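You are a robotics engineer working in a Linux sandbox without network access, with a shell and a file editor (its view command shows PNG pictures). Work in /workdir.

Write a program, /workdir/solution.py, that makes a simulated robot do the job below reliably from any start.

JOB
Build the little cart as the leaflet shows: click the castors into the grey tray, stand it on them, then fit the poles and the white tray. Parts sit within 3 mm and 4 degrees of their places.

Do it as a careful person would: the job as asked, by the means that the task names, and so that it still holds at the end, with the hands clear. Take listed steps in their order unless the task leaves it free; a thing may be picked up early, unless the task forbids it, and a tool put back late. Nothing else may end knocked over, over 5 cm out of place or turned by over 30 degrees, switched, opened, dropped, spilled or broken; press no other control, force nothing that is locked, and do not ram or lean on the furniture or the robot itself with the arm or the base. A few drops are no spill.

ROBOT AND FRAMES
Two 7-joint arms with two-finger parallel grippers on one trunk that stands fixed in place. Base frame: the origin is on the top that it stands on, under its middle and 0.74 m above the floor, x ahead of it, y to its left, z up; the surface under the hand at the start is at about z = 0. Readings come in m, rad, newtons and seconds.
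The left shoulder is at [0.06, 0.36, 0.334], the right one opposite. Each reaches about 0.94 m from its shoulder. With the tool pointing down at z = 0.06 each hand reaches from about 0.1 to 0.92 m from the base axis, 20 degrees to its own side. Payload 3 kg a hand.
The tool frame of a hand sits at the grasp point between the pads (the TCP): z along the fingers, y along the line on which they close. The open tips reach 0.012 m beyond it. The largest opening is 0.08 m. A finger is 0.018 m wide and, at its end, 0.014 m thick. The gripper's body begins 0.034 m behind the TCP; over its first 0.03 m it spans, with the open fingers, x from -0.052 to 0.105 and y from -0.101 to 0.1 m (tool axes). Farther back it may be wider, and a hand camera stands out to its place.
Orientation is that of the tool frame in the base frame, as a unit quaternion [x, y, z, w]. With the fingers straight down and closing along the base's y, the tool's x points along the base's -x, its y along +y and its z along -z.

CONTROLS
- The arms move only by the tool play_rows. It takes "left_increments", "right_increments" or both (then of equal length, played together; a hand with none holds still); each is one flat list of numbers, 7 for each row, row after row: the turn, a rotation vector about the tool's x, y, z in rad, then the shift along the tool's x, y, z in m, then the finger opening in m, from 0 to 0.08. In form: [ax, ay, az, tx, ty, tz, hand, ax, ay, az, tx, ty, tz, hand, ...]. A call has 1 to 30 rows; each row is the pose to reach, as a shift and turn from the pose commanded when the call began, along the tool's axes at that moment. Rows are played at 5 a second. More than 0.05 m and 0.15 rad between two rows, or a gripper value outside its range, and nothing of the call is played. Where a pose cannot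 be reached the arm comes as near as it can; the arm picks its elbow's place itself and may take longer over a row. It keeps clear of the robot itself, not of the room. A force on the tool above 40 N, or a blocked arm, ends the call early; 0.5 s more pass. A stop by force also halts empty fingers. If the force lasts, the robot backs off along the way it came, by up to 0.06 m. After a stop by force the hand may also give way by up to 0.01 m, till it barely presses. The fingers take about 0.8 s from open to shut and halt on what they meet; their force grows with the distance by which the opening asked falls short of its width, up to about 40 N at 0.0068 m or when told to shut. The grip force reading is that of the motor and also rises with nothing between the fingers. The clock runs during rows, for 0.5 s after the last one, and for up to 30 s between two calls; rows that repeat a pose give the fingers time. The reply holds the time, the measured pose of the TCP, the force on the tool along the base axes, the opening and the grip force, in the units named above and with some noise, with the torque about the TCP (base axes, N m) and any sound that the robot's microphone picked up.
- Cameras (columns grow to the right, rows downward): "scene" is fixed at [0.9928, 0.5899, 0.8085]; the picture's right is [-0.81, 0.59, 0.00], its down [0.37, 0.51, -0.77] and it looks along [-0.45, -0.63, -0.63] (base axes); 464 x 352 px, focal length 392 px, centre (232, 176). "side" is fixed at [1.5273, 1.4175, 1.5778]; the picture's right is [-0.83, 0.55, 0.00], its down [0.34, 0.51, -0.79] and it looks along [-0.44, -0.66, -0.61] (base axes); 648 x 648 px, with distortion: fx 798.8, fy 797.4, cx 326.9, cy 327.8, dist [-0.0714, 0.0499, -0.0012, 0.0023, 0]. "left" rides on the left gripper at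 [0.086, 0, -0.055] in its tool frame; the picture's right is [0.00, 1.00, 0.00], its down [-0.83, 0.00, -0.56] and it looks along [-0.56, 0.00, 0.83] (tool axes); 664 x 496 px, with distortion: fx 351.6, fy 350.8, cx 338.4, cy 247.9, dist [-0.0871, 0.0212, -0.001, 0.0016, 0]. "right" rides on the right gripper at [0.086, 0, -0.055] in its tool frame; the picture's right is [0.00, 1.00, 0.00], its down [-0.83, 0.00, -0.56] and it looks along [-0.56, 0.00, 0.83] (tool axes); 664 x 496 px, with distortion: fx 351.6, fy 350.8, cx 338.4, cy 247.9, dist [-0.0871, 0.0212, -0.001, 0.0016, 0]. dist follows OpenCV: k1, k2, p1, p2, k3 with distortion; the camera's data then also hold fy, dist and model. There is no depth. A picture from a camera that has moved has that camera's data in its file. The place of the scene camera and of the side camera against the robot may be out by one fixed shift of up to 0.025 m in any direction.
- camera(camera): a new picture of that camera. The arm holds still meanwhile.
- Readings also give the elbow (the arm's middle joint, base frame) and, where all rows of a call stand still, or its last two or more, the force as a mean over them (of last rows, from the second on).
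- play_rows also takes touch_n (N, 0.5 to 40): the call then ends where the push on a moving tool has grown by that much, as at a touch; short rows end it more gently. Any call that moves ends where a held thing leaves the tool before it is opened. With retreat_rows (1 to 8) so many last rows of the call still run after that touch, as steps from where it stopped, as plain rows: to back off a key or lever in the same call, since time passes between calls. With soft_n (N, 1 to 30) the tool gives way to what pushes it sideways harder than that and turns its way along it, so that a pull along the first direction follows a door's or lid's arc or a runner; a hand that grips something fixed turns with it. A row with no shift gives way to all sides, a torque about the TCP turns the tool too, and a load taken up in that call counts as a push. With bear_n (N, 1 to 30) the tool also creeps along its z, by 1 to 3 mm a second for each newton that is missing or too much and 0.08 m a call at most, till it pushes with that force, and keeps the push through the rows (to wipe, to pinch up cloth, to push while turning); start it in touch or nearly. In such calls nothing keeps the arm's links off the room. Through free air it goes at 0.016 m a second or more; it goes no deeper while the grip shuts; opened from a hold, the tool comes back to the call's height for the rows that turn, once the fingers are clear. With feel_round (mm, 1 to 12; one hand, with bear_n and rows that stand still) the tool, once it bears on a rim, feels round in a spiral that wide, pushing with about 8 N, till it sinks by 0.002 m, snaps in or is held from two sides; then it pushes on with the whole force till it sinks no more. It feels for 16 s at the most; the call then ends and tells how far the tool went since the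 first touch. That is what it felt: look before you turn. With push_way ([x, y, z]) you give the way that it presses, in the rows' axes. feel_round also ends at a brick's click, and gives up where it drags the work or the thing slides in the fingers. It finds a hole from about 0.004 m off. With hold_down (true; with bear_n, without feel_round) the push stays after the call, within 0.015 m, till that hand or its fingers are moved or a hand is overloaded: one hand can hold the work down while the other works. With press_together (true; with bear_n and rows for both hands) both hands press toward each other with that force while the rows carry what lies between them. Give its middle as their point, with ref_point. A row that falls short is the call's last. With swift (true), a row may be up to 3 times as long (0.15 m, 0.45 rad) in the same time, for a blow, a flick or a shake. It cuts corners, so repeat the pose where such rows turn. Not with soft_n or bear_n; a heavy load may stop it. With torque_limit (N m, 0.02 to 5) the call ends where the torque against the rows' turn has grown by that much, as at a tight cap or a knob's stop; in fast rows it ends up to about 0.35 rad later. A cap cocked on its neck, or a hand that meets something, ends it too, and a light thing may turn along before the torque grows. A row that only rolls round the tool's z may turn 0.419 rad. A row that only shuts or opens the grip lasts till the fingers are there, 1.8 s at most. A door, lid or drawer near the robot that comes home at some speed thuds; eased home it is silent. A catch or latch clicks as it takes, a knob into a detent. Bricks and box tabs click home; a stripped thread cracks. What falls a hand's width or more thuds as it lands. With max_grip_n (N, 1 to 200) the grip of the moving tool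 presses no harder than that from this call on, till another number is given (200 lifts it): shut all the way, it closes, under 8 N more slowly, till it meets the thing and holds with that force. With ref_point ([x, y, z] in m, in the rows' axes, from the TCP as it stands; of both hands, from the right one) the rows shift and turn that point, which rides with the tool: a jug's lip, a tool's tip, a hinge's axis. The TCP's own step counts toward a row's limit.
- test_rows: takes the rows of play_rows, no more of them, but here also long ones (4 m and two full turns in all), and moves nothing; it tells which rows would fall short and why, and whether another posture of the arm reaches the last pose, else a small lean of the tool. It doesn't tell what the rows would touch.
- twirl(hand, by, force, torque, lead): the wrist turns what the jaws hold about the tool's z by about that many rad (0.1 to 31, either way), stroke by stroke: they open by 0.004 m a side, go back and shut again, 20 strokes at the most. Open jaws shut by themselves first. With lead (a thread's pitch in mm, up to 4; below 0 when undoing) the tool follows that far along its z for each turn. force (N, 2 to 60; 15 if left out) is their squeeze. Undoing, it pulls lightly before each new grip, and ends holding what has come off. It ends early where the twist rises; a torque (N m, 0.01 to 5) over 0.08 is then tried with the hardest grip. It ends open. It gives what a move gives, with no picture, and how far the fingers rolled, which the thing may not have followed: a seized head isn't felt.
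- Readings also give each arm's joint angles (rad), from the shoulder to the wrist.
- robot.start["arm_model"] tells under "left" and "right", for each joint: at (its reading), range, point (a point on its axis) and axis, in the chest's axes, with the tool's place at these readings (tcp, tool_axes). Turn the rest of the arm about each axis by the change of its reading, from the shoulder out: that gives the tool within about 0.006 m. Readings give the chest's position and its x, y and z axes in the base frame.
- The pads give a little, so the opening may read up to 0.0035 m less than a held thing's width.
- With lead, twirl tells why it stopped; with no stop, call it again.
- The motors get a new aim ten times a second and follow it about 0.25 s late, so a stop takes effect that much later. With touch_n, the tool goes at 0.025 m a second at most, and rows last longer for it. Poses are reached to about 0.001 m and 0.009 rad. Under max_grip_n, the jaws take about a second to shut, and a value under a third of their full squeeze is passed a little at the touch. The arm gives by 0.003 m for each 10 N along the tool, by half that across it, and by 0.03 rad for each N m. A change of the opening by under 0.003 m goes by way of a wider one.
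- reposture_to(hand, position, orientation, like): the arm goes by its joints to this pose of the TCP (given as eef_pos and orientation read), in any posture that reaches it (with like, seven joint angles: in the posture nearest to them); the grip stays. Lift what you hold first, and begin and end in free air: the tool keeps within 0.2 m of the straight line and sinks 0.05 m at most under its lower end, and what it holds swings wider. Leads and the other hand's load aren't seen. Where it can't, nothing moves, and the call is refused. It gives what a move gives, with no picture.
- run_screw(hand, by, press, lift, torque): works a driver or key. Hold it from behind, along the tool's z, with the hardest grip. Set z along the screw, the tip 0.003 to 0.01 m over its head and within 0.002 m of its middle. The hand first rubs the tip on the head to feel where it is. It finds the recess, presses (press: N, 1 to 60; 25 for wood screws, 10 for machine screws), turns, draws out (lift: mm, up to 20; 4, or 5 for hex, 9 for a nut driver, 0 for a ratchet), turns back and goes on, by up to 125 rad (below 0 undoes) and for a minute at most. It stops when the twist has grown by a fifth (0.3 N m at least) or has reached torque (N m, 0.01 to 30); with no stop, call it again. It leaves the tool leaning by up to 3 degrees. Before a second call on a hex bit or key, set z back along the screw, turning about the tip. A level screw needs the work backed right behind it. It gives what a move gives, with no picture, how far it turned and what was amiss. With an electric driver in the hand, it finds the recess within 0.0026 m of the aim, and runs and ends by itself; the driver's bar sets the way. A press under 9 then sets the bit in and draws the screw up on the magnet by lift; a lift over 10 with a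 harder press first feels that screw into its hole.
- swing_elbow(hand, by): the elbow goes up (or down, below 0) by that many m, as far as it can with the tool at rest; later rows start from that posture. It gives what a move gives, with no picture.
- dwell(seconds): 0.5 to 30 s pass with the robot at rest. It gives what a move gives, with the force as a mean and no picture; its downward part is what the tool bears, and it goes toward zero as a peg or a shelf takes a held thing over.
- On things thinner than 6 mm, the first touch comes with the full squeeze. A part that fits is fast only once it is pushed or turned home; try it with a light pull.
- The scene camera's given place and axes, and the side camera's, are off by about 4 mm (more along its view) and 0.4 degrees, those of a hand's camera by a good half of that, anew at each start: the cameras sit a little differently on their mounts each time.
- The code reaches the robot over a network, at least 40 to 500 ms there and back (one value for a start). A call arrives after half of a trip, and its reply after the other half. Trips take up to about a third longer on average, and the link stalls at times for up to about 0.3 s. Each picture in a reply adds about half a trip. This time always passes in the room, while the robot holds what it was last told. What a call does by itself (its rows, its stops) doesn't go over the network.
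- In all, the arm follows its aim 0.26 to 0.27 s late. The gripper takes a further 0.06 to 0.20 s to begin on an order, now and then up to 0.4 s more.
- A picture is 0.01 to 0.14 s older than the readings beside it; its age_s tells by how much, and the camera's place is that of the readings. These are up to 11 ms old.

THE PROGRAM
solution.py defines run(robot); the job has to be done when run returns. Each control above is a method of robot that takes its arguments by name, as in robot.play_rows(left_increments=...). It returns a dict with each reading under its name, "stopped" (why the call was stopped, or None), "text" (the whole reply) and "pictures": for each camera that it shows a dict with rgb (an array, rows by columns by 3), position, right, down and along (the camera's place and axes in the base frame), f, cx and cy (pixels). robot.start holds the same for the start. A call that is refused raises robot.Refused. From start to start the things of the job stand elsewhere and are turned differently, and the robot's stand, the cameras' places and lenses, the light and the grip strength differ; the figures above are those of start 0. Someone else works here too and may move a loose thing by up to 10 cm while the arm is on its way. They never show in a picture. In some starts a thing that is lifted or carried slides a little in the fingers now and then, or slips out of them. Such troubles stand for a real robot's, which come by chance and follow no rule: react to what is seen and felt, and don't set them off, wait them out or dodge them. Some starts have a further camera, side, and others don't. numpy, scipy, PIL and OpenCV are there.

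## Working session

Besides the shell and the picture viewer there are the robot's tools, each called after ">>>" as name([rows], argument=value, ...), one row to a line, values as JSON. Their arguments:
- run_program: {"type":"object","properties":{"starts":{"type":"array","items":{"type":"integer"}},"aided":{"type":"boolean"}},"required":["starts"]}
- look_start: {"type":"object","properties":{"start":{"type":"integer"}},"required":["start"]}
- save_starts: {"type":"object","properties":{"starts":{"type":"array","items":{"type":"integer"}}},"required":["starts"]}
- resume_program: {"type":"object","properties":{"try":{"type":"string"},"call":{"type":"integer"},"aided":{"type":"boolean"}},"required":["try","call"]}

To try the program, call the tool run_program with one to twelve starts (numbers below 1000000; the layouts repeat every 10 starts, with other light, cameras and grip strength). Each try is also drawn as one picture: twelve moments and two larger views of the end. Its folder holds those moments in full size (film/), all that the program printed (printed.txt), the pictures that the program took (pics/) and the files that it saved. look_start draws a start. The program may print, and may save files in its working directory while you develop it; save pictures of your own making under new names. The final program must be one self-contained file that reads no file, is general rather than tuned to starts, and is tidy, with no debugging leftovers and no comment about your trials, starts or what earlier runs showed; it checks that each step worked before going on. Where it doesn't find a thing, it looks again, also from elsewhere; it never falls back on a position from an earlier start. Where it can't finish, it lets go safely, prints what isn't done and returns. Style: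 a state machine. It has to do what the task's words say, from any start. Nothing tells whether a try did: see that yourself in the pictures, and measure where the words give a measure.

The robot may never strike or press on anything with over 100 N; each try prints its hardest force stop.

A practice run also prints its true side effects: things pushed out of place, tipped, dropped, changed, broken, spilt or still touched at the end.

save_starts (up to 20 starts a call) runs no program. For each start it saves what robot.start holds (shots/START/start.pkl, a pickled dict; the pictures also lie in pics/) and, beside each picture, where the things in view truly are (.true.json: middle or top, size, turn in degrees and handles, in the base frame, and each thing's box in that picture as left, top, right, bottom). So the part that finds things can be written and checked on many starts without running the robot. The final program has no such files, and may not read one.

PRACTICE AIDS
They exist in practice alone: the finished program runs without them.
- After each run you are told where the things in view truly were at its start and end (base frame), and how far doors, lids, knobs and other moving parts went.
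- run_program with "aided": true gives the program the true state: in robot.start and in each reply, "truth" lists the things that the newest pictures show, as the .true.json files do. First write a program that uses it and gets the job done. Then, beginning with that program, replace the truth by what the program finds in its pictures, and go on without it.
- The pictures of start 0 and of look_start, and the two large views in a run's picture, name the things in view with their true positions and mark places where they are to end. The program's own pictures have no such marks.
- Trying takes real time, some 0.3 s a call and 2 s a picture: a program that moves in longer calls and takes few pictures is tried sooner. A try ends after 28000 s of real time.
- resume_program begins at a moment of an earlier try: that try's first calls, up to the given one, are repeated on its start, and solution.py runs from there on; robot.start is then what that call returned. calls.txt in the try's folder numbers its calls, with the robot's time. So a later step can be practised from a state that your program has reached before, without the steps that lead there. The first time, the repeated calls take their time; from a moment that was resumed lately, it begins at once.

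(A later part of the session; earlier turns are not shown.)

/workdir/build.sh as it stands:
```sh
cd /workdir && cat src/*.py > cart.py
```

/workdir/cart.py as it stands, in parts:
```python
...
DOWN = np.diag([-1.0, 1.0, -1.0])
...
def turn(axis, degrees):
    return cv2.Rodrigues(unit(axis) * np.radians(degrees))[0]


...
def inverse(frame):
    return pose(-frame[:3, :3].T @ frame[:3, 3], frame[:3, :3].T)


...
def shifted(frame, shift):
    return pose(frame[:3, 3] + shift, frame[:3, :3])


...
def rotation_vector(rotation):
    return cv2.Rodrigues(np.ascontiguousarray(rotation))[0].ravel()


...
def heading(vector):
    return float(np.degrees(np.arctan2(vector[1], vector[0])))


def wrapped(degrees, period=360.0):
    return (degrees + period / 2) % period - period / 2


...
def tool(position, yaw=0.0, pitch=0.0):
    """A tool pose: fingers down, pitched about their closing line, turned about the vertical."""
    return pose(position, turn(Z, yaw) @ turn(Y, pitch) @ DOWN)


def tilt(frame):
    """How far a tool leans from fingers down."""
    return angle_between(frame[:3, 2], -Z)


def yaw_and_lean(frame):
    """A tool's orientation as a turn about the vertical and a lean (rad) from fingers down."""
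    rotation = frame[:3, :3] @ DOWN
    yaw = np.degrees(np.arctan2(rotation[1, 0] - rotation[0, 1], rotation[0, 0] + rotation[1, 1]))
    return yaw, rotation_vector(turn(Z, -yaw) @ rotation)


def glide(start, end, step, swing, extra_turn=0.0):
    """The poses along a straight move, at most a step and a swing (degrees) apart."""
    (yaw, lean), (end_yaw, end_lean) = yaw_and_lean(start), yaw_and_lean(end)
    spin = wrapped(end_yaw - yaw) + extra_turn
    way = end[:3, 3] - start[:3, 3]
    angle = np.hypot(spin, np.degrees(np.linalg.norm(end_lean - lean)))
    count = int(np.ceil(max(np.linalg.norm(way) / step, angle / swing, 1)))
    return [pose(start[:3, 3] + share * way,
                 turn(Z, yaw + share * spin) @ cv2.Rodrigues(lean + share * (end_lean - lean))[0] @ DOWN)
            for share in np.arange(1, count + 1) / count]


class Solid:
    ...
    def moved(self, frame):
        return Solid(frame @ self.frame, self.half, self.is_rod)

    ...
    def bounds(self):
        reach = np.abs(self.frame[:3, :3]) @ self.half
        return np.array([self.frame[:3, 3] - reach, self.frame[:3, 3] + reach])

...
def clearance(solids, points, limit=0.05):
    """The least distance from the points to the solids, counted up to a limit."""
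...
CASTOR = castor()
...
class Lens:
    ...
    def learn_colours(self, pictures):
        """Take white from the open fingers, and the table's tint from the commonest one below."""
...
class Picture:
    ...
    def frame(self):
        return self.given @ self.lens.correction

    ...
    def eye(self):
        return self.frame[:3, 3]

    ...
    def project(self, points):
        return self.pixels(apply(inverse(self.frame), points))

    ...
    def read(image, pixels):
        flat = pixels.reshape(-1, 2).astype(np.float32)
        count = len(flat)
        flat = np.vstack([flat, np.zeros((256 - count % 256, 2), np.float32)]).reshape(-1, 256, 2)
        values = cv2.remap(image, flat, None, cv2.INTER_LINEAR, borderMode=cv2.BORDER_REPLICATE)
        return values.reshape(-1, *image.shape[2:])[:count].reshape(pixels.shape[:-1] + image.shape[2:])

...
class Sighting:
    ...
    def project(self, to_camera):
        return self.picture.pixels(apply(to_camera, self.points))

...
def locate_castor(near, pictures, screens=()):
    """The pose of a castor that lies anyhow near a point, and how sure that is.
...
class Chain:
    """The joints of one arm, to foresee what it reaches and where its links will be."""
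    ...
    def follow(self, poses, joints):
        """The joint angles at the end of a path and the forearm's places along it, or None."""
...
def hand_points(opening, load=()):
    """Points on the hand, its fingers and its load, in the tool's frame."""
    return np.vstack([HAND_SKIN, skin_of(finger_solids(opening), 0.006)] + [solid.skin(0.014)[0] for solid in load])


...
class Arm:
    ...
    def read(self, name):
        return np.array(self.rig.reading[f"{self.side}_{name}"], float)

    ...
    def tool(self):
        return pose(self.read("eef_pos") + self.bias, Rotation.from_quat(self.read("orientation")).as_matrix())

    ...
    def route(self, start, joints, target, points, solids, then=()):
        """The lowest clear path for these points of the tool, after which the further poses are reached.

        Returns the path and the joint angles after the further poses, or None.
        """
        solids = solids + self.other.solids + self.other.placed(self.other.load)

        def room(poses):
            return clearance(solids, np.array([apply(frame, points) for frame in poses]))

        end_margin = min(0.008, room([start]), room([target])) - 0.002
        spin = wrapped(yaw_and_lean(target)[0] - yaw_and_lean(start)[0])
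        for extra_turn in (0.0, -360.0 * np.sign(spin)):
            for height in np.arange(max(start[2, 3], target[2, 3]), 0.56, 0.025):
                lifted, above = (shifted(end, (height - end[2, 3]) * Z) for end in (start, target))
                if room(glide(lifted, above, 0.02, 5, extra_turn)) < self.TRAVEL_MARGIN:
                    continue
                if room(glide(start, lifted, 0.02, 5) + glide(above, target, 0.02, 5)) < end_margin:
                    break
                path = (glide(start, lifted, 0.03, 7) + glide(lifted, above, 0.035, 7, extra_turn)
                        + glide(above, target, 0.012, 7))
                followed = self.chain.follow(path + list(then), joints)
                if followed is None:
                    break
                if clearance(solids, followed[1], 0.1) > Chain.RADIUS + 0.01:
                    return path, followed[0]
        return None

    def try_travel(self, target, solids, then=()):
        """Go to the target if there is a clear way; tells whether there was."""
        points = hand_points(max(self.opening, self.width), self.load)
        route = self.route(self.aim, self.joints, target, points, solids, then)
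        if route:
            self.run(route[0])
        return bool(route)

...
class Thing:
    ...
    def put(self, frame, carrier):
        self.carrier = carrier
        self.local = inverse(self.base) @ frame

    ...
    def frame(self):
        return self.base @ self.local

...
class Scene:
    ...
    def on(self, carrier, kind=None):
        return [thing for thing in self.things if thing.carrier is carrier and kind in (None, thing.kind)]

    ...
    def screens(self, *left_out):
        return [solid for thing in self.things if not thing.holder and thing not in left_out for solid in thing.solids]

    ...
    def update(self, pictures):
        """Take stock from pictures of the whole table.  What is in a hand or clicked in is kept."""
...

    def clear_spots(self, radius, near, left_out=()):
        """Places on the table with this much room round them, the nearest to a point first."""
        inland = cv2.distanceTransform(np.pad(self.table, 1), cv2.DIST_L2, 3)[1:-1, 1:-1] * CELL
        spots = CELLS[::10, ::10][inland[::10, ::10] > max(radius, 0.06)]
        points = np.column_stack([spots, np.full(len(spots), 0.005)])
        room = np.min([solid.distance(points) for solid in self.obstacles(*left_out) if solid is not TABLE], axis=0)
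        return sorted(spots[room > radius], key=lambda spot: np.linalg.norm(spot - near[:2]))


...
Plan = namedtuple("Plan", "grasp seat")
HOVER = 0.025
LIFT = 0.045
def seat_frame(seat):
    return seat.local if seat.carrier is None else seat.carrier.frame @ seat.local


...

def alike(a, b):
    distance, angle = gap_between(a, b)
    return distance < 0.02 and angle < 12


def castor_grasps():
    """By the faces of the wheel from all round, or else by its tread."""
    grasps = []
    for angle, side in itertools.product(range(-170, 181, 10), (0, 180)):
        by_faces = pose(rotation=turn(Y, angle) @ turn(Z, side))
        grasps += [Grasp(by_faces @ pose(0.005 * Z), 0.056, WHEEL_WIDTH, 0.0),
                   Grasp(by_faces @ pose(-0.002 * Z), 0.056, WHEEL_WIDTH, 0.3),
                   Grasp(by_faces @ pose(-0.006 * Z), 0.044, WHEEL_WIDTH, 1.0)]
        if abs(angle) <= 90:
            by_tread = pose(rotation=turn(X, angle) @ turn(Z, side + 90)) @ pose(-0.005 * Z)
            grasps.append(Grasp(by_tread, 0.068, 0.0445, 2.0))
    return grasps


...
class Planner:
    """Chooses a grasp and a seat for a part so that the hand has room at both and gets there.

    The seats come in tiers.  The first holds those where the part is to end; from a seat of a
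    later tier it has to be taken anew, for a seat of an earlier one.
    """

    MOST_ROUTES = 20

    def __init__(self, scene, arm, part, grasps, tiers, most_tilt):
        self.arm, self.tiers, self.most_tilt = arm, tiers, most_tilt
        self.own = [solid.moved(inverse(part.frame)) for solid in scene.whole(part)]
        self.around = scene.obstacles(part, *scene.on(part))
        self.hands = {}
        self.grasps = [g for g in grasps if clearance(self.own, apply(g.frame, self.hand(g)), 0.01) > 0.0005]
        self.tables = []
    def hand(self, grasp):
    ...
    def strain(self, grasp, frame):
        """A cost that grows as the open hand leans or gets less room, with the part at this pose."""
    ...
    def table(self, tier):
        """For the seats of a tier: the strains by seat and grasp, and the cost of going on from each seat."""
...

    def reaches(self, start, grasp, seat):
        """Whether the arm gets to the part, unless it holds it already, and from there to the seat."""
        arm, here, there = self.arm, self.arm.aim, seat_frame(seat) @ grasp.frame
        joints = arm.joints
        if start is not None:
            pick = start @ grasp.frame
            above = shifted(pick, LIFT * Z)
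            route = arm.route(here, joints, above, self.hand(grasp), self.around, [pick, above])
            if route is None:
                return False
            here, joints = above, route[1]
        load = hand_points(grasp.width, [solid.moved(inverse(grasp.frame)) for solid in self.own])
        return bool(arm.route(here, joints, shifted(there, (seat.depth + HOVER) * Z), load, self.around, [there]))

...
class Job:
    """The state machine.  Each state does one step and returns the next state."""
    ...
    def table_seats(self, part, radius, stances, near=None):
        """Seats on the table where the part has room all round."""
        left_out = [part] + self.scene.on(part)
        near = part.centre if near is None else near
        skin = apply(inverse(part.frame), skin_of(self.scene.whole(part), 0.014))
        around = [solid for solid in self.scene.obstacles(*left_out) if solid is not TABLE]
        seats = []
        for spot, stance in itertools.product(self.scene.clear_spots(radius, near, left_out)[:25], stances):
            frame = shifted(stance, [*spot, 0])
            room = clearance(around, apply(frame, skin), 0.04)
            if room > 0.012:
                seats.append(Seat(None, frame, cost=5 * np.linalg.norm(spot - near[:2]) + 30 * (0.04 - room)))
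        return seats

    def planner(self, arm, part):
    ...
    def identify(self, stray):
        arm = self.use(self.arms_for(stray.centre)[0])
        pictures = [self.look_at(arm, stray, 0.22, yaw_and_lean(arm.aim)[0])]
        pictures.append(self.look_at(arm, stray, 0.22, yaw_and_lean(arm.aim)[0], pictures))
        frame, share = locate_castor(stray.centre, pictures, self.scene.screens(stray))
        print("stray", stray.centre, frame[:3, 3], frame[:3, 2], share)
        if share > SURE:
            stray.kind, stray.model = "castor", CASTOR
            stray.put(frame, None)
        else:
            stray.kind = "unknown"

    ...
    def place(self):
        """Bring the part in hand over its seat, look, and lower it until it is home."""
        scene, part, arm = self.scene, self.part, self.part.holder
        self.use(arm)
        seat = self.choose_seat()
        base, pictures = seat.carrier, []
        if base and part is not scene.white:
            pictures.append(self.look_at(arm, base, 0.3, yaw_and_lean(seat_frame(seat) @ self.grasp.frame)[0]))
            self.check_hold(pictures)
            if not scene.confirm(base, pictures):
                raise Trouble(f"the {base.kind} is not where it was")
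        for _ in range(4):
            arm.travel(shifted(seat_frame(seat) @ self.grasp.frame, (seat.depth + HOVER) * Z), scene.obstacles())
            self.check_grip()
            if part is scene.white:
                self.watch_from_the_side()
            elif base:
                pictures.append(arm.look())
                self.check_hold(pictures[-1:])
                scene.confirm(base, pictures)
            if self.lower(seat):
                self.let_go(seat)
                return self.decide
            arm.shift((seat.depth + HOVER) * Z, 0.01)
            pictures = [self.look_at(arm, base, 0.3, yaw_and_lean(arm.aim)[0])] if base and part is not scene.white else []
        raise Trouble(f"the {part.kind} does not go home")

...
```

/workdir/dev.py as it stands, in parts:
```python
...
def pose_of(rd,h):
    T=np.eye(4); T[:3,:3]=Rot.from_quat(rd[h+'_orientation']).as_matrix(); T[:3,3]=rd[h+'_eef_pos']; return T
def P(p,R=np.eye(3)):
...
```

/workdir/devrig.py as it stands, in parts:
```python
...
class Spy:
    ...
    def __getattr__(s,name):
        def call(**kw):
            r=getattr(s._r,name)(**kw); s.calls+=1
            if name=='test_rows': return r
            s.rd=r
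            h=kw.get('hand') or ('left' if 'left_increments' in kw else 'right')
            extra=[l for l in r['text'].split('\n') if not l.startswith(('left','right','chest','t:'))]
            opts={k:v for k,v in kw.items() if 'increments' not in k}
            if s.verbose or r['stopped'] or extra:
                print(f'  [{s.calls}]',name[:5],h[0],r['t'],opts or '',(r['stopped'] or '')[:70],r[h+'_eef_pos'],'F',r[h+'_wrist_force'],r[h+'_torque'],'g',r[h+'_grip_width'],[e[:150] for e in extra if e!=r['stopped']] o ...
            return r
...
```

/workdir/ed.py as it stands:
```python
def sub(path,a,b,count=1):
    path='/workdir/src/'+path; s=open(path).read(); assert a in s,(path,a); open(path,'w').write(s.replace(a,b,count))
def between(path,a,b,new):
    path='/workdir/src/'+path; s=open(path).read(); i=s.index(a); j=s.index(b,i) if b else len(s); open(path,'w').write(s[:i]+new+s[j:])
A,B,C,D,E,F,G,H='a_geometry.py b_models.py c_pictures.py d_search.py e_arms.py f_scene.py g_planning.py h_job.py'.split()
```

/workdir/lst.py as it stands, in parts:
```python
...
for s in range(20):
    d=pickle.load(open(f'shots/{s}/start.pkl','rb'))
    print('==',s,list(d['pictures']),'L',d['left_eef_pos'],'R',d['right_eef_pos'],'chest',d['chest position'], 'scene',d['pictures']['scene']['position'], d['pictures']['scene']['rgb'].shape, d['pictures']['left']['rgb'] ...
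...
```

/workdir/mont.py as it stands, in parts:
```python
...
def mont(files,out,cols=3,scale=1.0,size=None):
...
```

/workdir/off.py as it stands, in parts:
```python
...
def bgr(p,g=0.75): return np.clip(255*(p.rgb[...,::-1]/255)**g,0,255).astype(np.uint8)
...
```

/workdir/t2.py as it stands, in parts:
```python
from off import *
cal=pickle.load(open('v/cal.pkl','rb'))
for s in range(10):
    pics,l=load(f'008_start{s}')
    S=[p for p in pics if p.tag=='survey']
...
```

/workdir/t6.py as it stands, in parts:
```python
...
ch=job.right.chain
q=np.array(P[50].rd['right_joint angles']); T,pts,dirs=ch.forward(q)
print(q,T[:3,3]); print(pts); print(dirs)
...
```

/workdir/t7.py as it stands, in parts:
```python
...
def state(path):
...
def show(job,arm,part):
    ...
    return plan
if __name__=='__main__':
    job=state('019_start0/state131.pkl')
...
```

```bash
cd /workdir; python - <<'X'
from ed import *
between(A,"def yaw_and_lean(frame):","def glide",'''def yaw_of(frame):
    """How far a tool is turned about the vertical."""
    return np.degrees(np.arctan2(-frame[..., 1, 0] - frame[..., 0, 1], frame[..., 1, 1] - frame[..., 0, 0]))


''')
sub(A,'''    (yaw, lean), (end_yaw, end_lean) = yaw_and_lean(start), yaw_and_lean(end)
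    spin = wrapped(end_yaw - yaw) + extra_turn
''','''    lean, end_lean = (rotation_vector(turn(Z, -yaw_of(frame)) @ frame[:3, :3] @ DOWN) for frame in (start, end))
    yaw, spin = yaw_of(start), wrapped(yaw_of(end) - yaw_of(start)) + extra_turn
''')
between(E,"        end_margin = min(0.008","    def try_travel",'''        def follow(path, watched):
            followed = self.chain.follow(path + list(then), joints)
            if followed and clearance(solids, followed[1][watched:], 0.1) > Chain.RADIUS + 0.01:
                return followed[0]
            return None

        spin = wrapped(yaw_of(target) - yaw_of(start))
        for extra_turn in (0.0, -360.0 * np.sign(spin)):
            if follow(glide(start, target, 0.1, 30, extra_turn), -1 - len(then)) is None:
                continue
            end_margin = min(0.008, room([start]), room([target])) - 0.002
            for height in np.arange(max(start[2, 3], target[2, 3]), 0.56, 0.025):
                lifted, above = (shifted(end, (height - end[2, 3]) * Z) for end in (start, target))
                if room(glide(lifted, above, 0.02, 5, extra_turn)) < self.TRAVEL_MARGIN:
                    continue
                path = (glide(start, lifted, 0.03, 7) + glide(lifted, above, 0.035, 7, extra_turn)
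                        + glide(above, target, 0.015, 7))
                if room(glide(start, lifted, 0.02, 5) + glide(above, target, 0.02, 5)) < end_margin:
                    break
                if self.chain.follow(path[::4], joints) is None:
                    break
                reached = follow(path, len(glide(start, lifted, 0.03, 7)))
                if reached is not None:
                    return path, reached
        return None

''')
between(G,"    def reaches(self, start",None,'''    def approach(self, start, grasp):
        """The tool's pose and the joint angles once the part is lifted, or None if the arm does not get to it."""
        arm = self.arm
        if start is None:
            return arm.aim, arm.joints
        above = shifted(start @ grasp.frame, LIFT * Z)
        route = arm.route(arm.aim, arm.joints, above, self.hand(grasp), self.around, [start @ grasp.frame, above])
        return route and (above, route[1])

    def carries(self, lifted, joints, grasp, seat):
        there = seat_frame(seat) @ grasp.frame
        load = hand_points(grasp.width, [solid.moved(inverse(grasp.frame)) for solid in self.own])
        return self.arm.route(lifted, joints, shifted(there, (seat.depth + HOVER) * Z), load, self.around, [there])

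    def options(self, tier, start, held):
        """The pairs of grasp and seat in a tier that leave the hand room, the cheapest first."""
        seats = self.tiers[tier]
        if not seats:
            return []
        if held:
            grasps, picks = [held], self.arm.aim[None]
            onward = self.table(tier)[1] if tier else np.array([seat.cost for seat in seats])
            costs = np.array([[self.strain(held, seat_frame(seat))] for seat in seats])
        else:
            grasps, picks = self.grasps, start @ np.array([grasp.frame for grasp in self.grasps])
            strains, onward = self.table(tier)
            costs = strains + [grasp.cost + self.strain(grasp, start) for grasp in grasps]
        puts = np.array([seat_frame(seat) for seat in seats])[:, None] @ np.array([grasp.frame for grasp in grasps])
        turns = np.abs(wrapped(yaw_of(picks) - yaw_of(self.arm.aim))) + np.abs(wrapped(yaw_of(puts) - yaw_of(picks)))
        costs = costs + onward[:, None] + turns / 900
        order = np.argsort(costs, axis=None)[:np.isfinite(costs).sum()]
        return [Plan(grasps[g], seats[s]) for s, g in zip(*np.unravel_index(order, costs.shape))]

    def choose(self, start=None, held=None, tiers=None):
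        """The best plan for the part, which lies at a start pose or is held by a grasp; or None."""
        approaches = {}
        for tier in range(len(self.tiers) if tiers is None else tiers):
            refused, dead_ends = set(), set()
            for grasp, seat in self.options(tier, start, held):
                way = grasp.frame[:3, :3].round(2).tobytes()
                if way not in approaches:
                    approaches[way] = self.approach(start, grasp)
                if not approaches[way] or (way, id(seat)) in refused or id(seat) in dead_ends:
                    continue
                if not self.carries(*approaches[way], grasp, seat):
                    refused.add((way, id(seat)))
                elif tier and not self.choose(seat_frame(seat), tiers=tier):
                    dead_ends.add(id(seat))
                else:
                    return Plan(grasp, seat)
                if len(refused) + 4 * len(dead_ends) > self.MOST_ROUTES:
                    break
        return None


''')
between(G,"def alike(a, b):","def castor_grasps","")
sub(G,"MOST_ROUTES = 20","MOST_ROUTES = 40")
s=open('src/'+H).read().replace("yaw_and_lean(arm.aim)[0]","yaw_of(arm.aim)").replace("yaw_and_lean(seat_frame(seat) @ self.grasp.frame)[0]","yaw_of(seat_frame(seat) @ self.grasp.frame)"); open('src/'+H,'w').write(s)
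sub(F,"CELLS[::10, ::10][inland[::10, ::10] > max(radius, 0.06)]","CELLS[::step, ::step][inland[::step, ::step] > max(radius, 0.06)]")
sub(F,"def clear_spots(self, radius, near, left_out=()):","def clear_spots(self, radius, near, left_out, step):")
sub(H,"self.scene.clear_spots(radius, near, left_out)[:25]","self.scene.clear_spots(radius, near, left_out, 15 if part.kind == 'castor' else 5)[:14]")
X
sed -i 's/yaw_and_lean(\([ab]\))\[0\]/yaw_of(\1)/g' t7.py
cat > t9.py <<'X'
from t7 import *
cal=pickle.load(open('v/cal.pkl','rb'))
class Fake:
    def __init__(s,start): s.start=start
def put_arm(job,arm,T):
    q=arm.chain.follow(glide(arm.aim,T,0.03,7),arm.joints)[0]
    job.rig.reading=dict(job.rig.reading); r=job.rig.reading
    r[arm.side+'_eef_pos']=T[:3,3]; r[arm.side+'_orientation']=Rotation.from_matrix(T[:3,:3]).as_quat(); r[arm.side+'_joint angles']=q; arm.aim=T
def make(s):
    path=f'v/job{s}.pkl'
    pics,l=load(f'008_start{s}',cal[s][0])
    st=pickle.load(open(f'shots/{s}/start.pkl','rb')); st.pop('pictures')
    job=Job(Fake(st)); S=[p for p in pics if p.tag=='survey']
    for h in l: l[h].learn_colours([p for p in S if p.hand==h])
    job.scene.update(S); C=[p for p in pics if p.tag=='castor']
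    for stray in job.scene.on(None,'stray'):
        k=min(range(0,len(C),2),key=lambda k:np.linalg.norm(C[k].project(stray.centre)-C[k].centre))
        f,sh=locate_castor(stray.centre,C[k:k+2],job.scene.screens(stray)); stray.kind,stray.model='castor',CASTOR; stray.put(f,None)
    for arm in (job.left,job.right): put_arm(job,arm,tool([0.45, 0.47 * arm.sign - 0.04, 0.38], -45 * arm.sign))
    job.rig.robot=None
    pickle.dump(('x',job),open(path,'wb'))
if __name__=='__main__':
  for s in map(int,sys.argv[1:]):
    if not os.path.exists(f'v/job{s}.pkl'): make(s)
    job=state(f'../v/job{s}.pkl'); print('start',s)
    for part in job.scene.on(None,'castor')+job.scene.on(job.scene.board,'castor'):
        for k in range(3):
            plan=show(job,job.right,part)
            if not plan: break
            part.put(seat_frame(plan.seat),plan.seat.carrier)
            if plan.seat.carrier is job.scene.grey: break
X
sh build.sh; (python t9.py 0 1 2 3 4 > v/o1.txt 2>&1 &  sleep 1; python t9.py 5 6 7 8 9 > v/o2.txt 2>&1; wait); cat v/o1.txt v/o2.txt
```

```text
start 0
right castor [ 0.5572 -0.5263  0.0213] [ 0.881  -0.466   0.0813] time 0.2 7.3 [4, 12, 112] 246
right castor [ 0.6151 -0.3629  0.0518] [-0.0017 -0.001  -1.    ] time 0.2 0.6 [4, 12, 112] 246
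   tilts 10 10 yaws -1 -6 (0.056, 0.036, 0.0) seat grey tray [0.3836 0.0611 0.0686] [ 0.0001 -0.     -1.    ]
right castor [ 0.6147 -0.4433  0.0529] [ 0.0009  0.0044 -1.    ] time 0.1 0.5 [3, 24, 112] 246
   tilts 10 10 yaws 180 174 (0.056, 0.036, 0.0) seat grey tray [ 0.3563 -0.1853  0.0686] [ 0.0001 -0.     -1.    ]
right castor [ 0.5346 -0.363   0.0522] [-0.0005 -0.0025 -1.    ] time 0.1 0.3 [2, 36, 112] 246
   tilts 10 10 yaws 180 174 (0.056, 0.036, 0.0) seat grey tray [ 0.5133 -0.2028  0.0686] [ 0.0001 -0.     -1.    ]
start 1
right castor [0.2473 0.1032 0.0368] [-0.7299 -0.6085 -0.3116] time 0.2 10.4 [4, 24, 112] 246
right castor [ 0.3286 -0.5218  0.0205] [-0.9908  0.1144  0.0727] time 0.2 9.2 [4, 24, 112] 246
   tilts 4 4 yaws -7 -45 (0.056, 0.036, 0.3) seat None [ 0.64   -0.25    0.0225] [-0.7054  0.7054  0.0698]
right castor [ 0.64   -0.25    0.0225] [-0.7054  0.7054  0.0698] time 0.1 0.4 [4, 24, 112] 246
   tilts 54 40 yaws -45 0 (0.044, 0.036, 1.0) seat grey tray [0.5704 0.031  0.0685] [ 0.0001 -0.0002 -1.    ]
right castor [ 0.709  -0.1949  0.0198] [0.1011 0.9725 0.21  ] time 0.1 1.6 [3, 24, 112] 246
   tilts 52 50 yaws -96 -90 (0.044, 0.036, 1.0) seat board [ 0.6259 -0.3537  0.0521] [-0.      0.0001 -1.    ]
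right castor [ 0.6259 -0.3537  0.0521] [-0.      0.0001 -1.    ] time 0.1 0.3 [3, 12, 112] 246
   tilts 0 0 yaws 90 180 (0.056, 0.036, 0.0) seat grey tray [ 0.4119 -0.2167  0.0685] [ 0.0001 -0.0002 -1.    ]
right castor [ 0.6156 -0.4436  0.0526] [-0.001  -0.0027 -1.    ] time 0.1 0.2 [2, 24, 112] 246
   tilts 0 0 yaws 0 0 (0.056, 0.036, 0.0) seat grey tray [0.4124 0.0313 0.0685] [ 0.0001 -0.0002 -1.    ]
right castor [ 0.5355 -0.4434  0.0526] [ 0.0008  0.0021 -1.    ] time 0.1 0.2 [1, 36, 112] 246
   tilts 10 10 yaws 180 180 (0.056, 0.036, 0.0) seat grey tray [ 0.5699 -0.217   0.0685] [ 0.0001 -0.0002 -1.    ]
Traceback (most recent call last):
  File "/workdir/t9.py", line 24, in <module>
    if not os.path.exists(f'v/job{s}.pkl'): make(s)
                                            ~~~~^^^
  File "/workdir/t9.py", line 17, in make
    k=min(range(0,len(C),2),key=lambda k:np.linalg.norm(C[k].project(stray.centre)-C[k].centre))
ValueError: min() iterable argument is empty
start 5
right castor [ 0.4452 -0.5002  0.0324] [-0.0223 -0.4699 -0.8824] time 0.2 0.6 [4, 24, 112] 246
   tilts 22 50 yaws 88 180 (0.056, 0.036, 0.3) seat grey tray [ 0.5268 -0.2035  0.0686] [ 0.0001  0.0004 -1.    ]
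right castor [ 0.6936 -0.4164  0.0207] [-0.0222 -0.9982  0.0556] time 0.2 8.0 [3, 24, 112] 246
   tilts 23 24 yaws 89 0 (0.044, 0.036, 1.0) seat None [ 0.64   -0.25    0.0225] [-0.9976  0.      0.0698]
right castor [ 0.64   -0.25    0.0225] [-0.9976  0.      0.0698] time 0.2 2.7 [3, 24, 111] 246
   tilts 44 50 yaws 0 -120 (0.056, 0.036, 0.3) seat board [ 0.6298 -0.3539  0.052 ] [ 0.      0.0001 -1.    ]
right castor [ 0.6298 -0.3539  0.052 ] [ 0.      0.0001 -1.    ] time 0.2 0.5 [3, 12, 112] 246
   tilts 0 0 yaws 60 180 (0.056, 0.036, 0.0) seat grey tray [ 0.3688 -0.2034  0.0686] [ 0.0001  0.0004 -1.    ]
right castor [ 0.6149 -0.4425  0.0524] [ 0.0006  0.0041 -1.    ] time 0.2 0.4 [2, 24, 112] 246
   tilts 0 0 yaws 0 0 (0.056, 0.036, 0.0) seat grey tray [0.369  0.0446 0.0687] [ 0.0001  0.0004 -1.    ]
right castor [ 0.5346 -0.3628  0.053 ] [ 0.0009 -0.0094 -1.    ] time 0.2 0.2 [1, 36, 112] 246
   tilts 10 10 yaws 180 180 (0.056, 0.036, 0.0) seat grey tray [0.527  0.0445 0.0687] [ 0.0001  0.0004 -1.    ]
start 6
right castor [ 0.3708 -0.6107  0.0223] [-0.7282 -0.6806  0.0802] time 0.1 8.7 [4, 12, 112] 246
right castor [ 0.6154 -0.3638  0.0522] [-0.002  -0.0108 -0.9999] time 0.2 0.5 [4, 12, 111] 246
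   tilts 1 0 yaws -1 0 (0.056, 0.036, 0.0) seat grey tray [0.4109 0.0307 0.0684] [ 0.0001  0.     -1.    ]
right castor [ 0.6154 -0.4436  0.053 ] [-0.0005  0.0033 -1.    ] time 0.2 0.5 [3, 24, 111] 246
   tilts 0 0 yaws 0 0 (0.056, 0.036, 0.0) seat grey tray [ 0.4111 -0.2173  0.0684] [ 0.0001  0.     -1.    ]
right castor [ 0.5354 -0.3637  0.0522] [ 0.0019 -0.0063 -1.    ] time 0.2 0.4 [2, 36, 111] 246
   tilts 10 10 yaws -180 -180 (0.056, 0.036, 0.0) seat grey tray [0.5689 0.0308 0.0684] [ 0.0001  0.     -1.    ]
start 7
right castor [ 0.4489 -0.5488  0.0332] [-0.0506 -0.4673 -0.8827] time 0.2 0.6 [4, 24, 112] 246
   tilts 22 50 yaws 85 178 (0.056, 0.036, 0.3) seat grey tray [ 0.5354 -0.251   0.0685] [ 0.0001  0.0002 -1.    ]
right castor [ 0.5789 -0.3333  0.0212] [-0.9708  0.129   0.2022] time 0.2 8.5 [3, 24, 112] 246
   tilts 2 6 yaws 173 180 (0.044, 0.036, 1.0) seat None [ 0.64   -0.25    0.0225] [-0.9976  0.      0.0698]
right castor [ 0.64   -0.25    0.0225] [-0.9976  0.      0.0698] time 0.2 1.8 [3, 24, 112] 246
   tilts 44 50 yaws 0 -90 (0.056, 0.036, 0.3) seat board [ 0.6239 -0.4032  0.052 ] [-0.0001  0.0001 -1.    ]
right castor [ 0.6239 -0.4032  0.052 ] [-0.0001  0.0001 -1.    ] time 0.2 0.5 [3, 12, 112] 246
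   tilts 0 0 yaws 90 178 (0.056, 0.036, 0.0) seat grey tray [0.3859 0.0022 0.0685] [ 0.0001  0.0002 -1.    ]
right castor [ 0.6138 -0.4931  0.0527] [-0.0009  0.0002 -1.    ] time 0.2 2.1 [2, 24, 112] 246
   tilts 10 10 yaws 0 -2 (0.056, 0.036, 0.0) seat grey tray [ 0.3774 -0.2457  0.0685] [ 0.0001  0.0002 -1.    ]
right castor [ 0.5339 -0.493   0.0527] [ 0.0003 -0.0003 -1.    ] time 0.2 0.3 [1, 36, 112] 246
   tilts 10 10 yaws -180 178 (0.056, 0.036, 0.0) seat grey tray [ 0.5438 -0.0032  0.0685] [ 0.0001  0.0002 -1.    ]
start 8
right castor [ 0.5506 -0.5484  0.0217] [ 0.8685 -0.4893  0.0787] time 0.1 7.4 [4, 12, 112] 246
right castor [ 0.6149 -0.3617  0.0517] [-0.0034 -0.009  -1.    ] time 0.2 0.8 [4, 12, 111] 246
   tilts 10 10 yaws 0 -2 (0.056, 0.036, 0.0) seat grey tray [0.3846 0.0548 0.0685] [ 0.      0.0002 -1.    ]
right castor [ 0.6149 -0.4418  0.0526] [ 0.0001  0.0059 -1.    ] time 0.2 0.6 [3, 24, 111] 246
   tilts 10 10 yaws -180 178 (0.056, 0.036, 0.0) seat grey tray [ 0.3743 -0.193   0.0684] [ 0.      0.0002 -1.    ]
right castor [ 0.5345 -0.442   0.0526] [ 0.0032  0.0038 -1.    ] time 0.2 0.4 [2, 36, 111] 246
   tilts 10 10 yaws 179 178 (0.056, 0.036, 0.0) seat grey tray [ 0.5322 -0.1995  0.0684] [ 0.      0.0002 -1.    ]
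start 9
right castor [ 0.3732 -0.5921  0.0235] [-0.7347 -0.6471  0.2035] time 0.1 7.3 [4, 12, 112] 246
right castor [ 0.6161 -0.3634  0.0525] [-0.0011 -0.0098 -1.    ] time 0.2 0.4 [4, 12, 112] 246
   tilts 1 0 yaws -1 -3 (0.056, 0.036, 0.3) seat grey tray [ 0.38   -0.1967  0.0686] [ 0.0001 -0.     -1.    ]
right castor [ 0.6156 -0.443   0.0523] [ 0.0001  0.0024 -1.    ] time 0.2 0.4 [3, 24, 112] 246
   tilts 0 0 yaws 0 -3 (0.056, 0.036, 0.0) seat grey tray [0.3924 0.051  0.0686] [ 0.0001 -0.     -1.    ]
right castor [ 0.5352 -0.443   0.0525] [ 0.0016  0.0061 -1.    ] time 0.2 0.3 [2, 36, 112] 246
   tilts 10 10 yaws 180 177 (0.056, 0.036, 0.0) seat grey tray [ 0.5378 -0.2046  0.0686] [ 0.0001 -0.     -1.    ]
```

```bash
cd /workdir; cat > t6.py <<'E'
from off import *
ims=[]
for s in (6,9):
    pics,l=load(f'008_start{s}')
    S=[p for p in pics if p.tag=='survey' and p.hand=='right']
    ims+= [bgr(S[0]),bgr([p for p in pics if p.tag=='castor'][0])]
    print([ (p.eye.round(2)) for p in S])
mont(ims,'v/a.png',2)
E
python t6.py; ls shots/6/pics shots/9/pics
```

```text
[array([ 0.53, -0.53,  0.47]), array([ 0.53, -0.25,  0.47])]
[array([ 0.53, -0.53,  0.47]), array([ 0.53, -0.25,  0.47])]
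shots/6/pics:
000_left.json
000_left.png
000_left.true.json
000_right.json
000_right.png
000_right.true.json
000_scene.json
000_scene.png
000_scene.true.json
000_side.json
000_side.png
000_side.true.json

shots/9/pics:
000_left.json
000_left.png
000_left.true.json
000_right.json
000_right.png
000_right.true.json
000_scene.json
000_scene.png
000_scene.true.json
000_side.json
000_side.png
000_side.true.json
```

View /workdir/v/a.png

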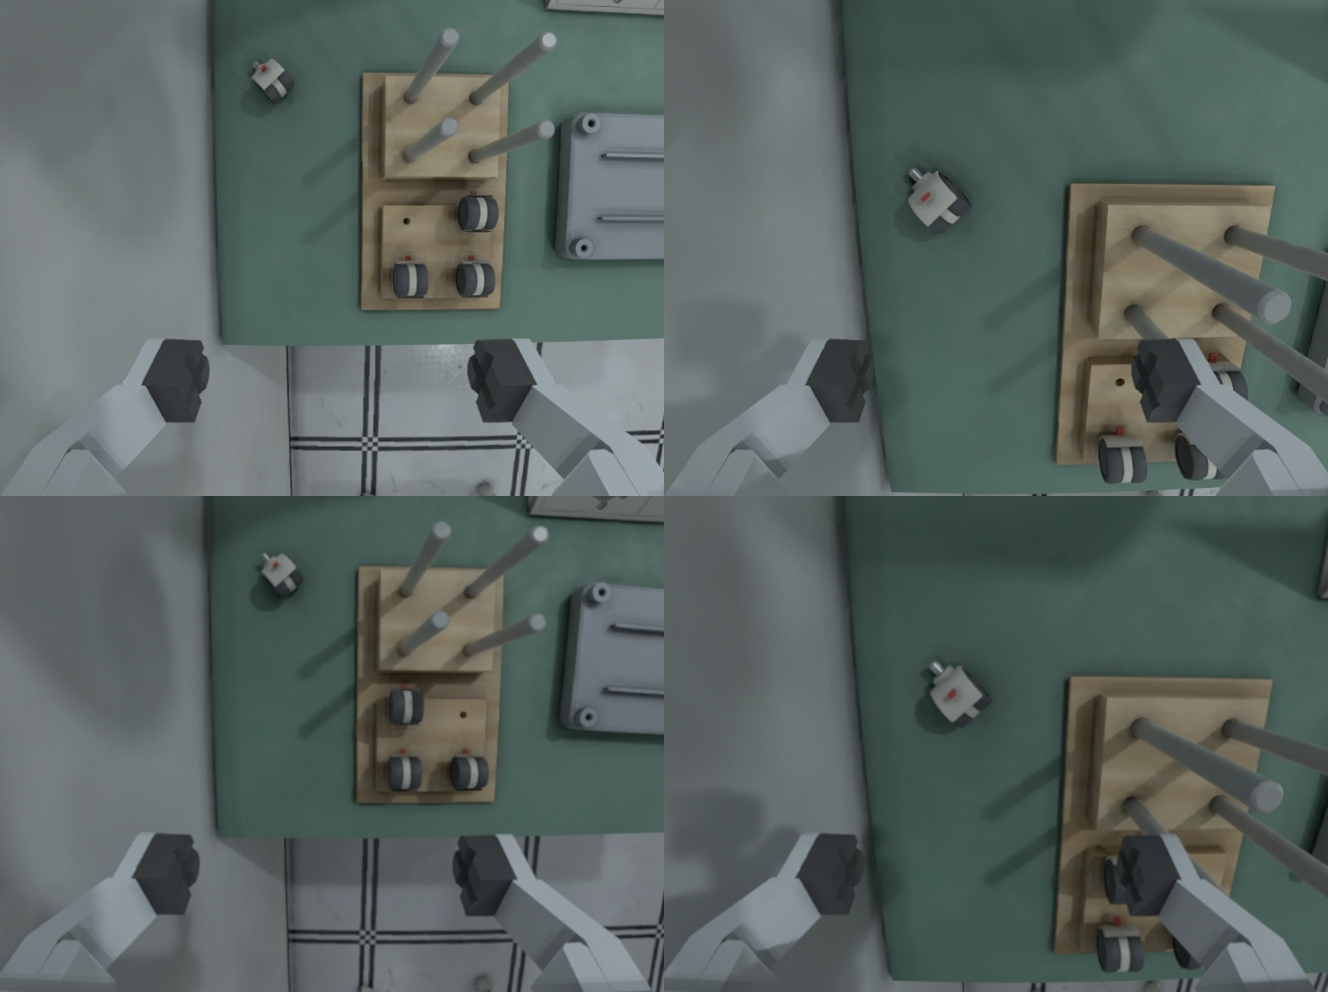

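```bash
cd /workdir; cat > t8.py <<'E'
from t7 import *
s=sys.argv[1]
job=state(f'../v/job{s}.pkl')
part=job.scene.on(None,'castor')[0]
pl=job.planner(job.right,part); arm=job.right
print(arm.chain.low,arm.chain.high,arm.joints, job.scene.wall.bounds[1])
print(np.unique(np.array([seat_frame(s)[:2,3] for s in pl.tiers[2]]),axis=0).tolist())
for g in pl.grasps:
    st=pl.strain(g,part.frame)
    if np.isfinite(st):
        T=part.frame@g.frame
        out=[]
        for ex in (0,360,-360):
            f=arm.chain.follow(glide(arm.aim,shifted(T,LIFT*Z),0.1,30,ex)+[T],arm.joints)
            out.append(f and round(clearance(pl.around,f[1][-1],0.2),3))
        print('start',g[1:],round(tilt(T)),round(heading(-T[:3,2])),'yaw',round(yaw_of(T)),round(st,2),out,bool(pl.approach(part.frame,g)))
S,o=pl.table(2)
for seat,c in zip(pl.tiers[2],o):
    if np.isfinite(c): print(seat_frame(seat)[:2,3],round(heading(seat_frame(seat)[:3,2])),round(c,1),end='; ')
print(len(pl.options(2,part.frame,None)))
E
python t8.py 0; python t8.py 9
```

```text
[-2.8023 -1.6679 -2.8023  0.1647 -2.8023 -0.516  -3.5877] [2.8023 1.6679 2.8023 2.9769 2.8023 3.0641 2.0169] [-0.2431 -0.4331 -0.11    2.3875 -0.05    1.1853 -1.109 ] [ 2.    -0.695  2.   ]
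[[0.3400000000000002, -0.6099999999999998], [0.3400000000000002, -0.5499999999999997], [0.40000000000000024, -0.6099999999999998], [0.40000000000000024, -0.5499999999999997], [0.4600000000000003, -0.6099999999999998], [0.4600000000000003, -0.5499999999999997], [0.5200000000000004, -0.6099999999999998], [0.5200000000000004, -0.5499999999999997], [0.5800000000000004, -0.6099999999999998], [0.5800000000000004, -0.5499999999999997], [0.5800000000000004, -0.24999999999999944], [0.6400000000000005, -0.6099999999999998], [0.6400000000000005, -0.5499999999999997], [0.6400000000000005, -0.24999999999999944]]
[ 0.58 -0.55] 0 8.1; [ 0.64 -0.55] 180 7.7; [ 0.58 -0.61] -135 7.5; [ 0.58 -0.61] -90 7.5; [ 0.52 -0.61] -135 7.6; [ 0.46 -0.55] 180 7.9; [ 0.64 -0.61] -135 7.7; [ 0.64 -0.61] -90 7.7; [ 0.46 -0.61] -135 7.8; [ 0.46 -0.61] -45 7.8; [ 0.4  -0.55] 0 8.2; [ 0.4  -0.61] -135 8.0; [ 0.4  -0.61] -45 8.0; [ 0.34 -0.55] 0 8.4; [ 0.34 -0.61] -45 8.3; [ 0.64 -0.25] 180 8.6; [ 0.64 -0.25] -135 8.9; [ 0.64 -0.25] -45 8.9; 0
[-2.8023 -1.6679 -2.8023  0.1647 -2.8023 -0.516  -3.5877] [2.8023 1.6679 2.8023 2.9769 2.8023 3.0641 2.0169] [-0.1609 -0.4386 -0.1829  2.3888 -0.0849  1.186  -1.0798] [ 2.    -0.695  2.   ]
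[[0.3400000000000002, -0.6099999999999998], [0.3400000000000002, -0.5499999999999997], [0.3400000000000002, -0.24999999999999944], [0.40000000000000024, -0.6099999999999998], [0.40000000000000024, -0.5499999999999997], [0.4600000000000003, -0.6099999999999998], [0.4600000000000003, -0.5499999999999997], [0.5200000000000004, -0.6099999999999998], [0.5200000000000004, -0.5499999999999997], [0.5800000000000004, -0.6099999999999998], [0.5800000000000004, -0.5499999999999997], [0.6400000000000005, -0.6099999999999998], [0.6400000000000005, -0.5499999999999997], [0.6400000000000005, -0.24999999999999944]]
start (0.056, 0.036, 0.0) 32 43 yaw 41 1.81 [np.float64(0.056), None, None] False
start (0.056, 0.036, 0.3) 32 43 yaw 41 0.73 [np.float64(0.055), None, None] False
start (0.044, 0.036, 1.0) 32 43 yaw 41 0.51 [np.float64(0.056), None, None] False
start (0.056, 0.036, 0.0) 22 44 yaw -139 1.53 [None, None, None] False
start (0.056, 0.036, 0.3) 22 44 yaw -139 0.41 [None, None, None] False
start (0.044, 0.036, 1.0) 22 44 yaw -139 0.23 [None, None, None] False
start (0.056, 0.036, 0.0) 22 44 yaw 41 1.53 [np.float64(0.076), None, None] False
start (0.056, 0.036, 0.3) 22 44 yaw 41 0.41 [np.float64(0.076), None, None] False
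start (0.044, 0.036, 1.0) 22 44 yaw 41 0.23 [np.float64(0.076), None, None] False
start (0.056, 0.036, 0.0) 12 46 yaw -139 1.2 [None, None, np.float64(0.044)] False
start (0.056, 0.036, 0.3) 12 46 yaw -139 0.16 [None, None, np.float64(0.046)] False
start (0.044, 0.036, 1.0) 12 46 yaw -139 0.07 [None, None, np.float64(0.048)] False
start (0.056, 0.036, 0.0) 12 46 yaw 41 1.2 [np.float64(0.076), None, None] False
start (0.056, 0.036, 0.3) 12 46 yaw 41 0.16 [np.float64(0.078), None, None] False
start (0.044, 0.036, 1.0) 12 46 yaw 41 0.07 [np.float64(0.079), None, None] False
start (0.056, 0.036, 0.0) 2 68 yaw -138 0.87 [np.float64(0.033), None, np.float64(0.067)] False
start (0.056, 0.036, 0.3) 2 68 yaw -138 0.16 [np.float64(0.028), None, np.float64(0.072)] False
start (0.044, 0.036, 1.0) 2 68 yaw -138 0.15 [np.float64(0.025), None, np.float64(0.075)] False
start (0.056, 0.036, 0.0) 2 68 yaw 42 0.87 [np.float64(0.041), None, None] False
start (0.056, 0.036, 0.3) 2 68 yaw 42 0.16 [np.float64(0.047), None, None] False
start (0.044, 0.036, 1.0) 2 68 yaw 42 0.15 [np.float64(0.05), None, None] False
[ 0.4  -0.61] -135 7.3; [ 0.4  -0.61] -45 7.3; [ 0.34 -0.61] -90 11.9; [ 0.34 -0.61] -45 7.3; [ 0.4  -0.55] 0 7.7; [ 0.34 -0.55] 0 7.6; [ 0.46 -0.61] -135 7.6; [ 0.46 -0.61] -45 7.6; [ 0.52 -0.61] -135 8.5; [ 0.58 -0.61] -135 8.2; [ 0.58 -0.61] -90 8.2; [ 0.64 -0.61] -135 8.5; [ 0.64 -0.61] -90 8.5; [ 0.64 -0.61] -45 12.1; [ 0.64 -0.55] 180 8.7; [ 0.64 -0.25] 180 9.3; [ 0.64 -0.25] -135 9.7; [ 0.64 -0.25] -45 13.9; 183
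```

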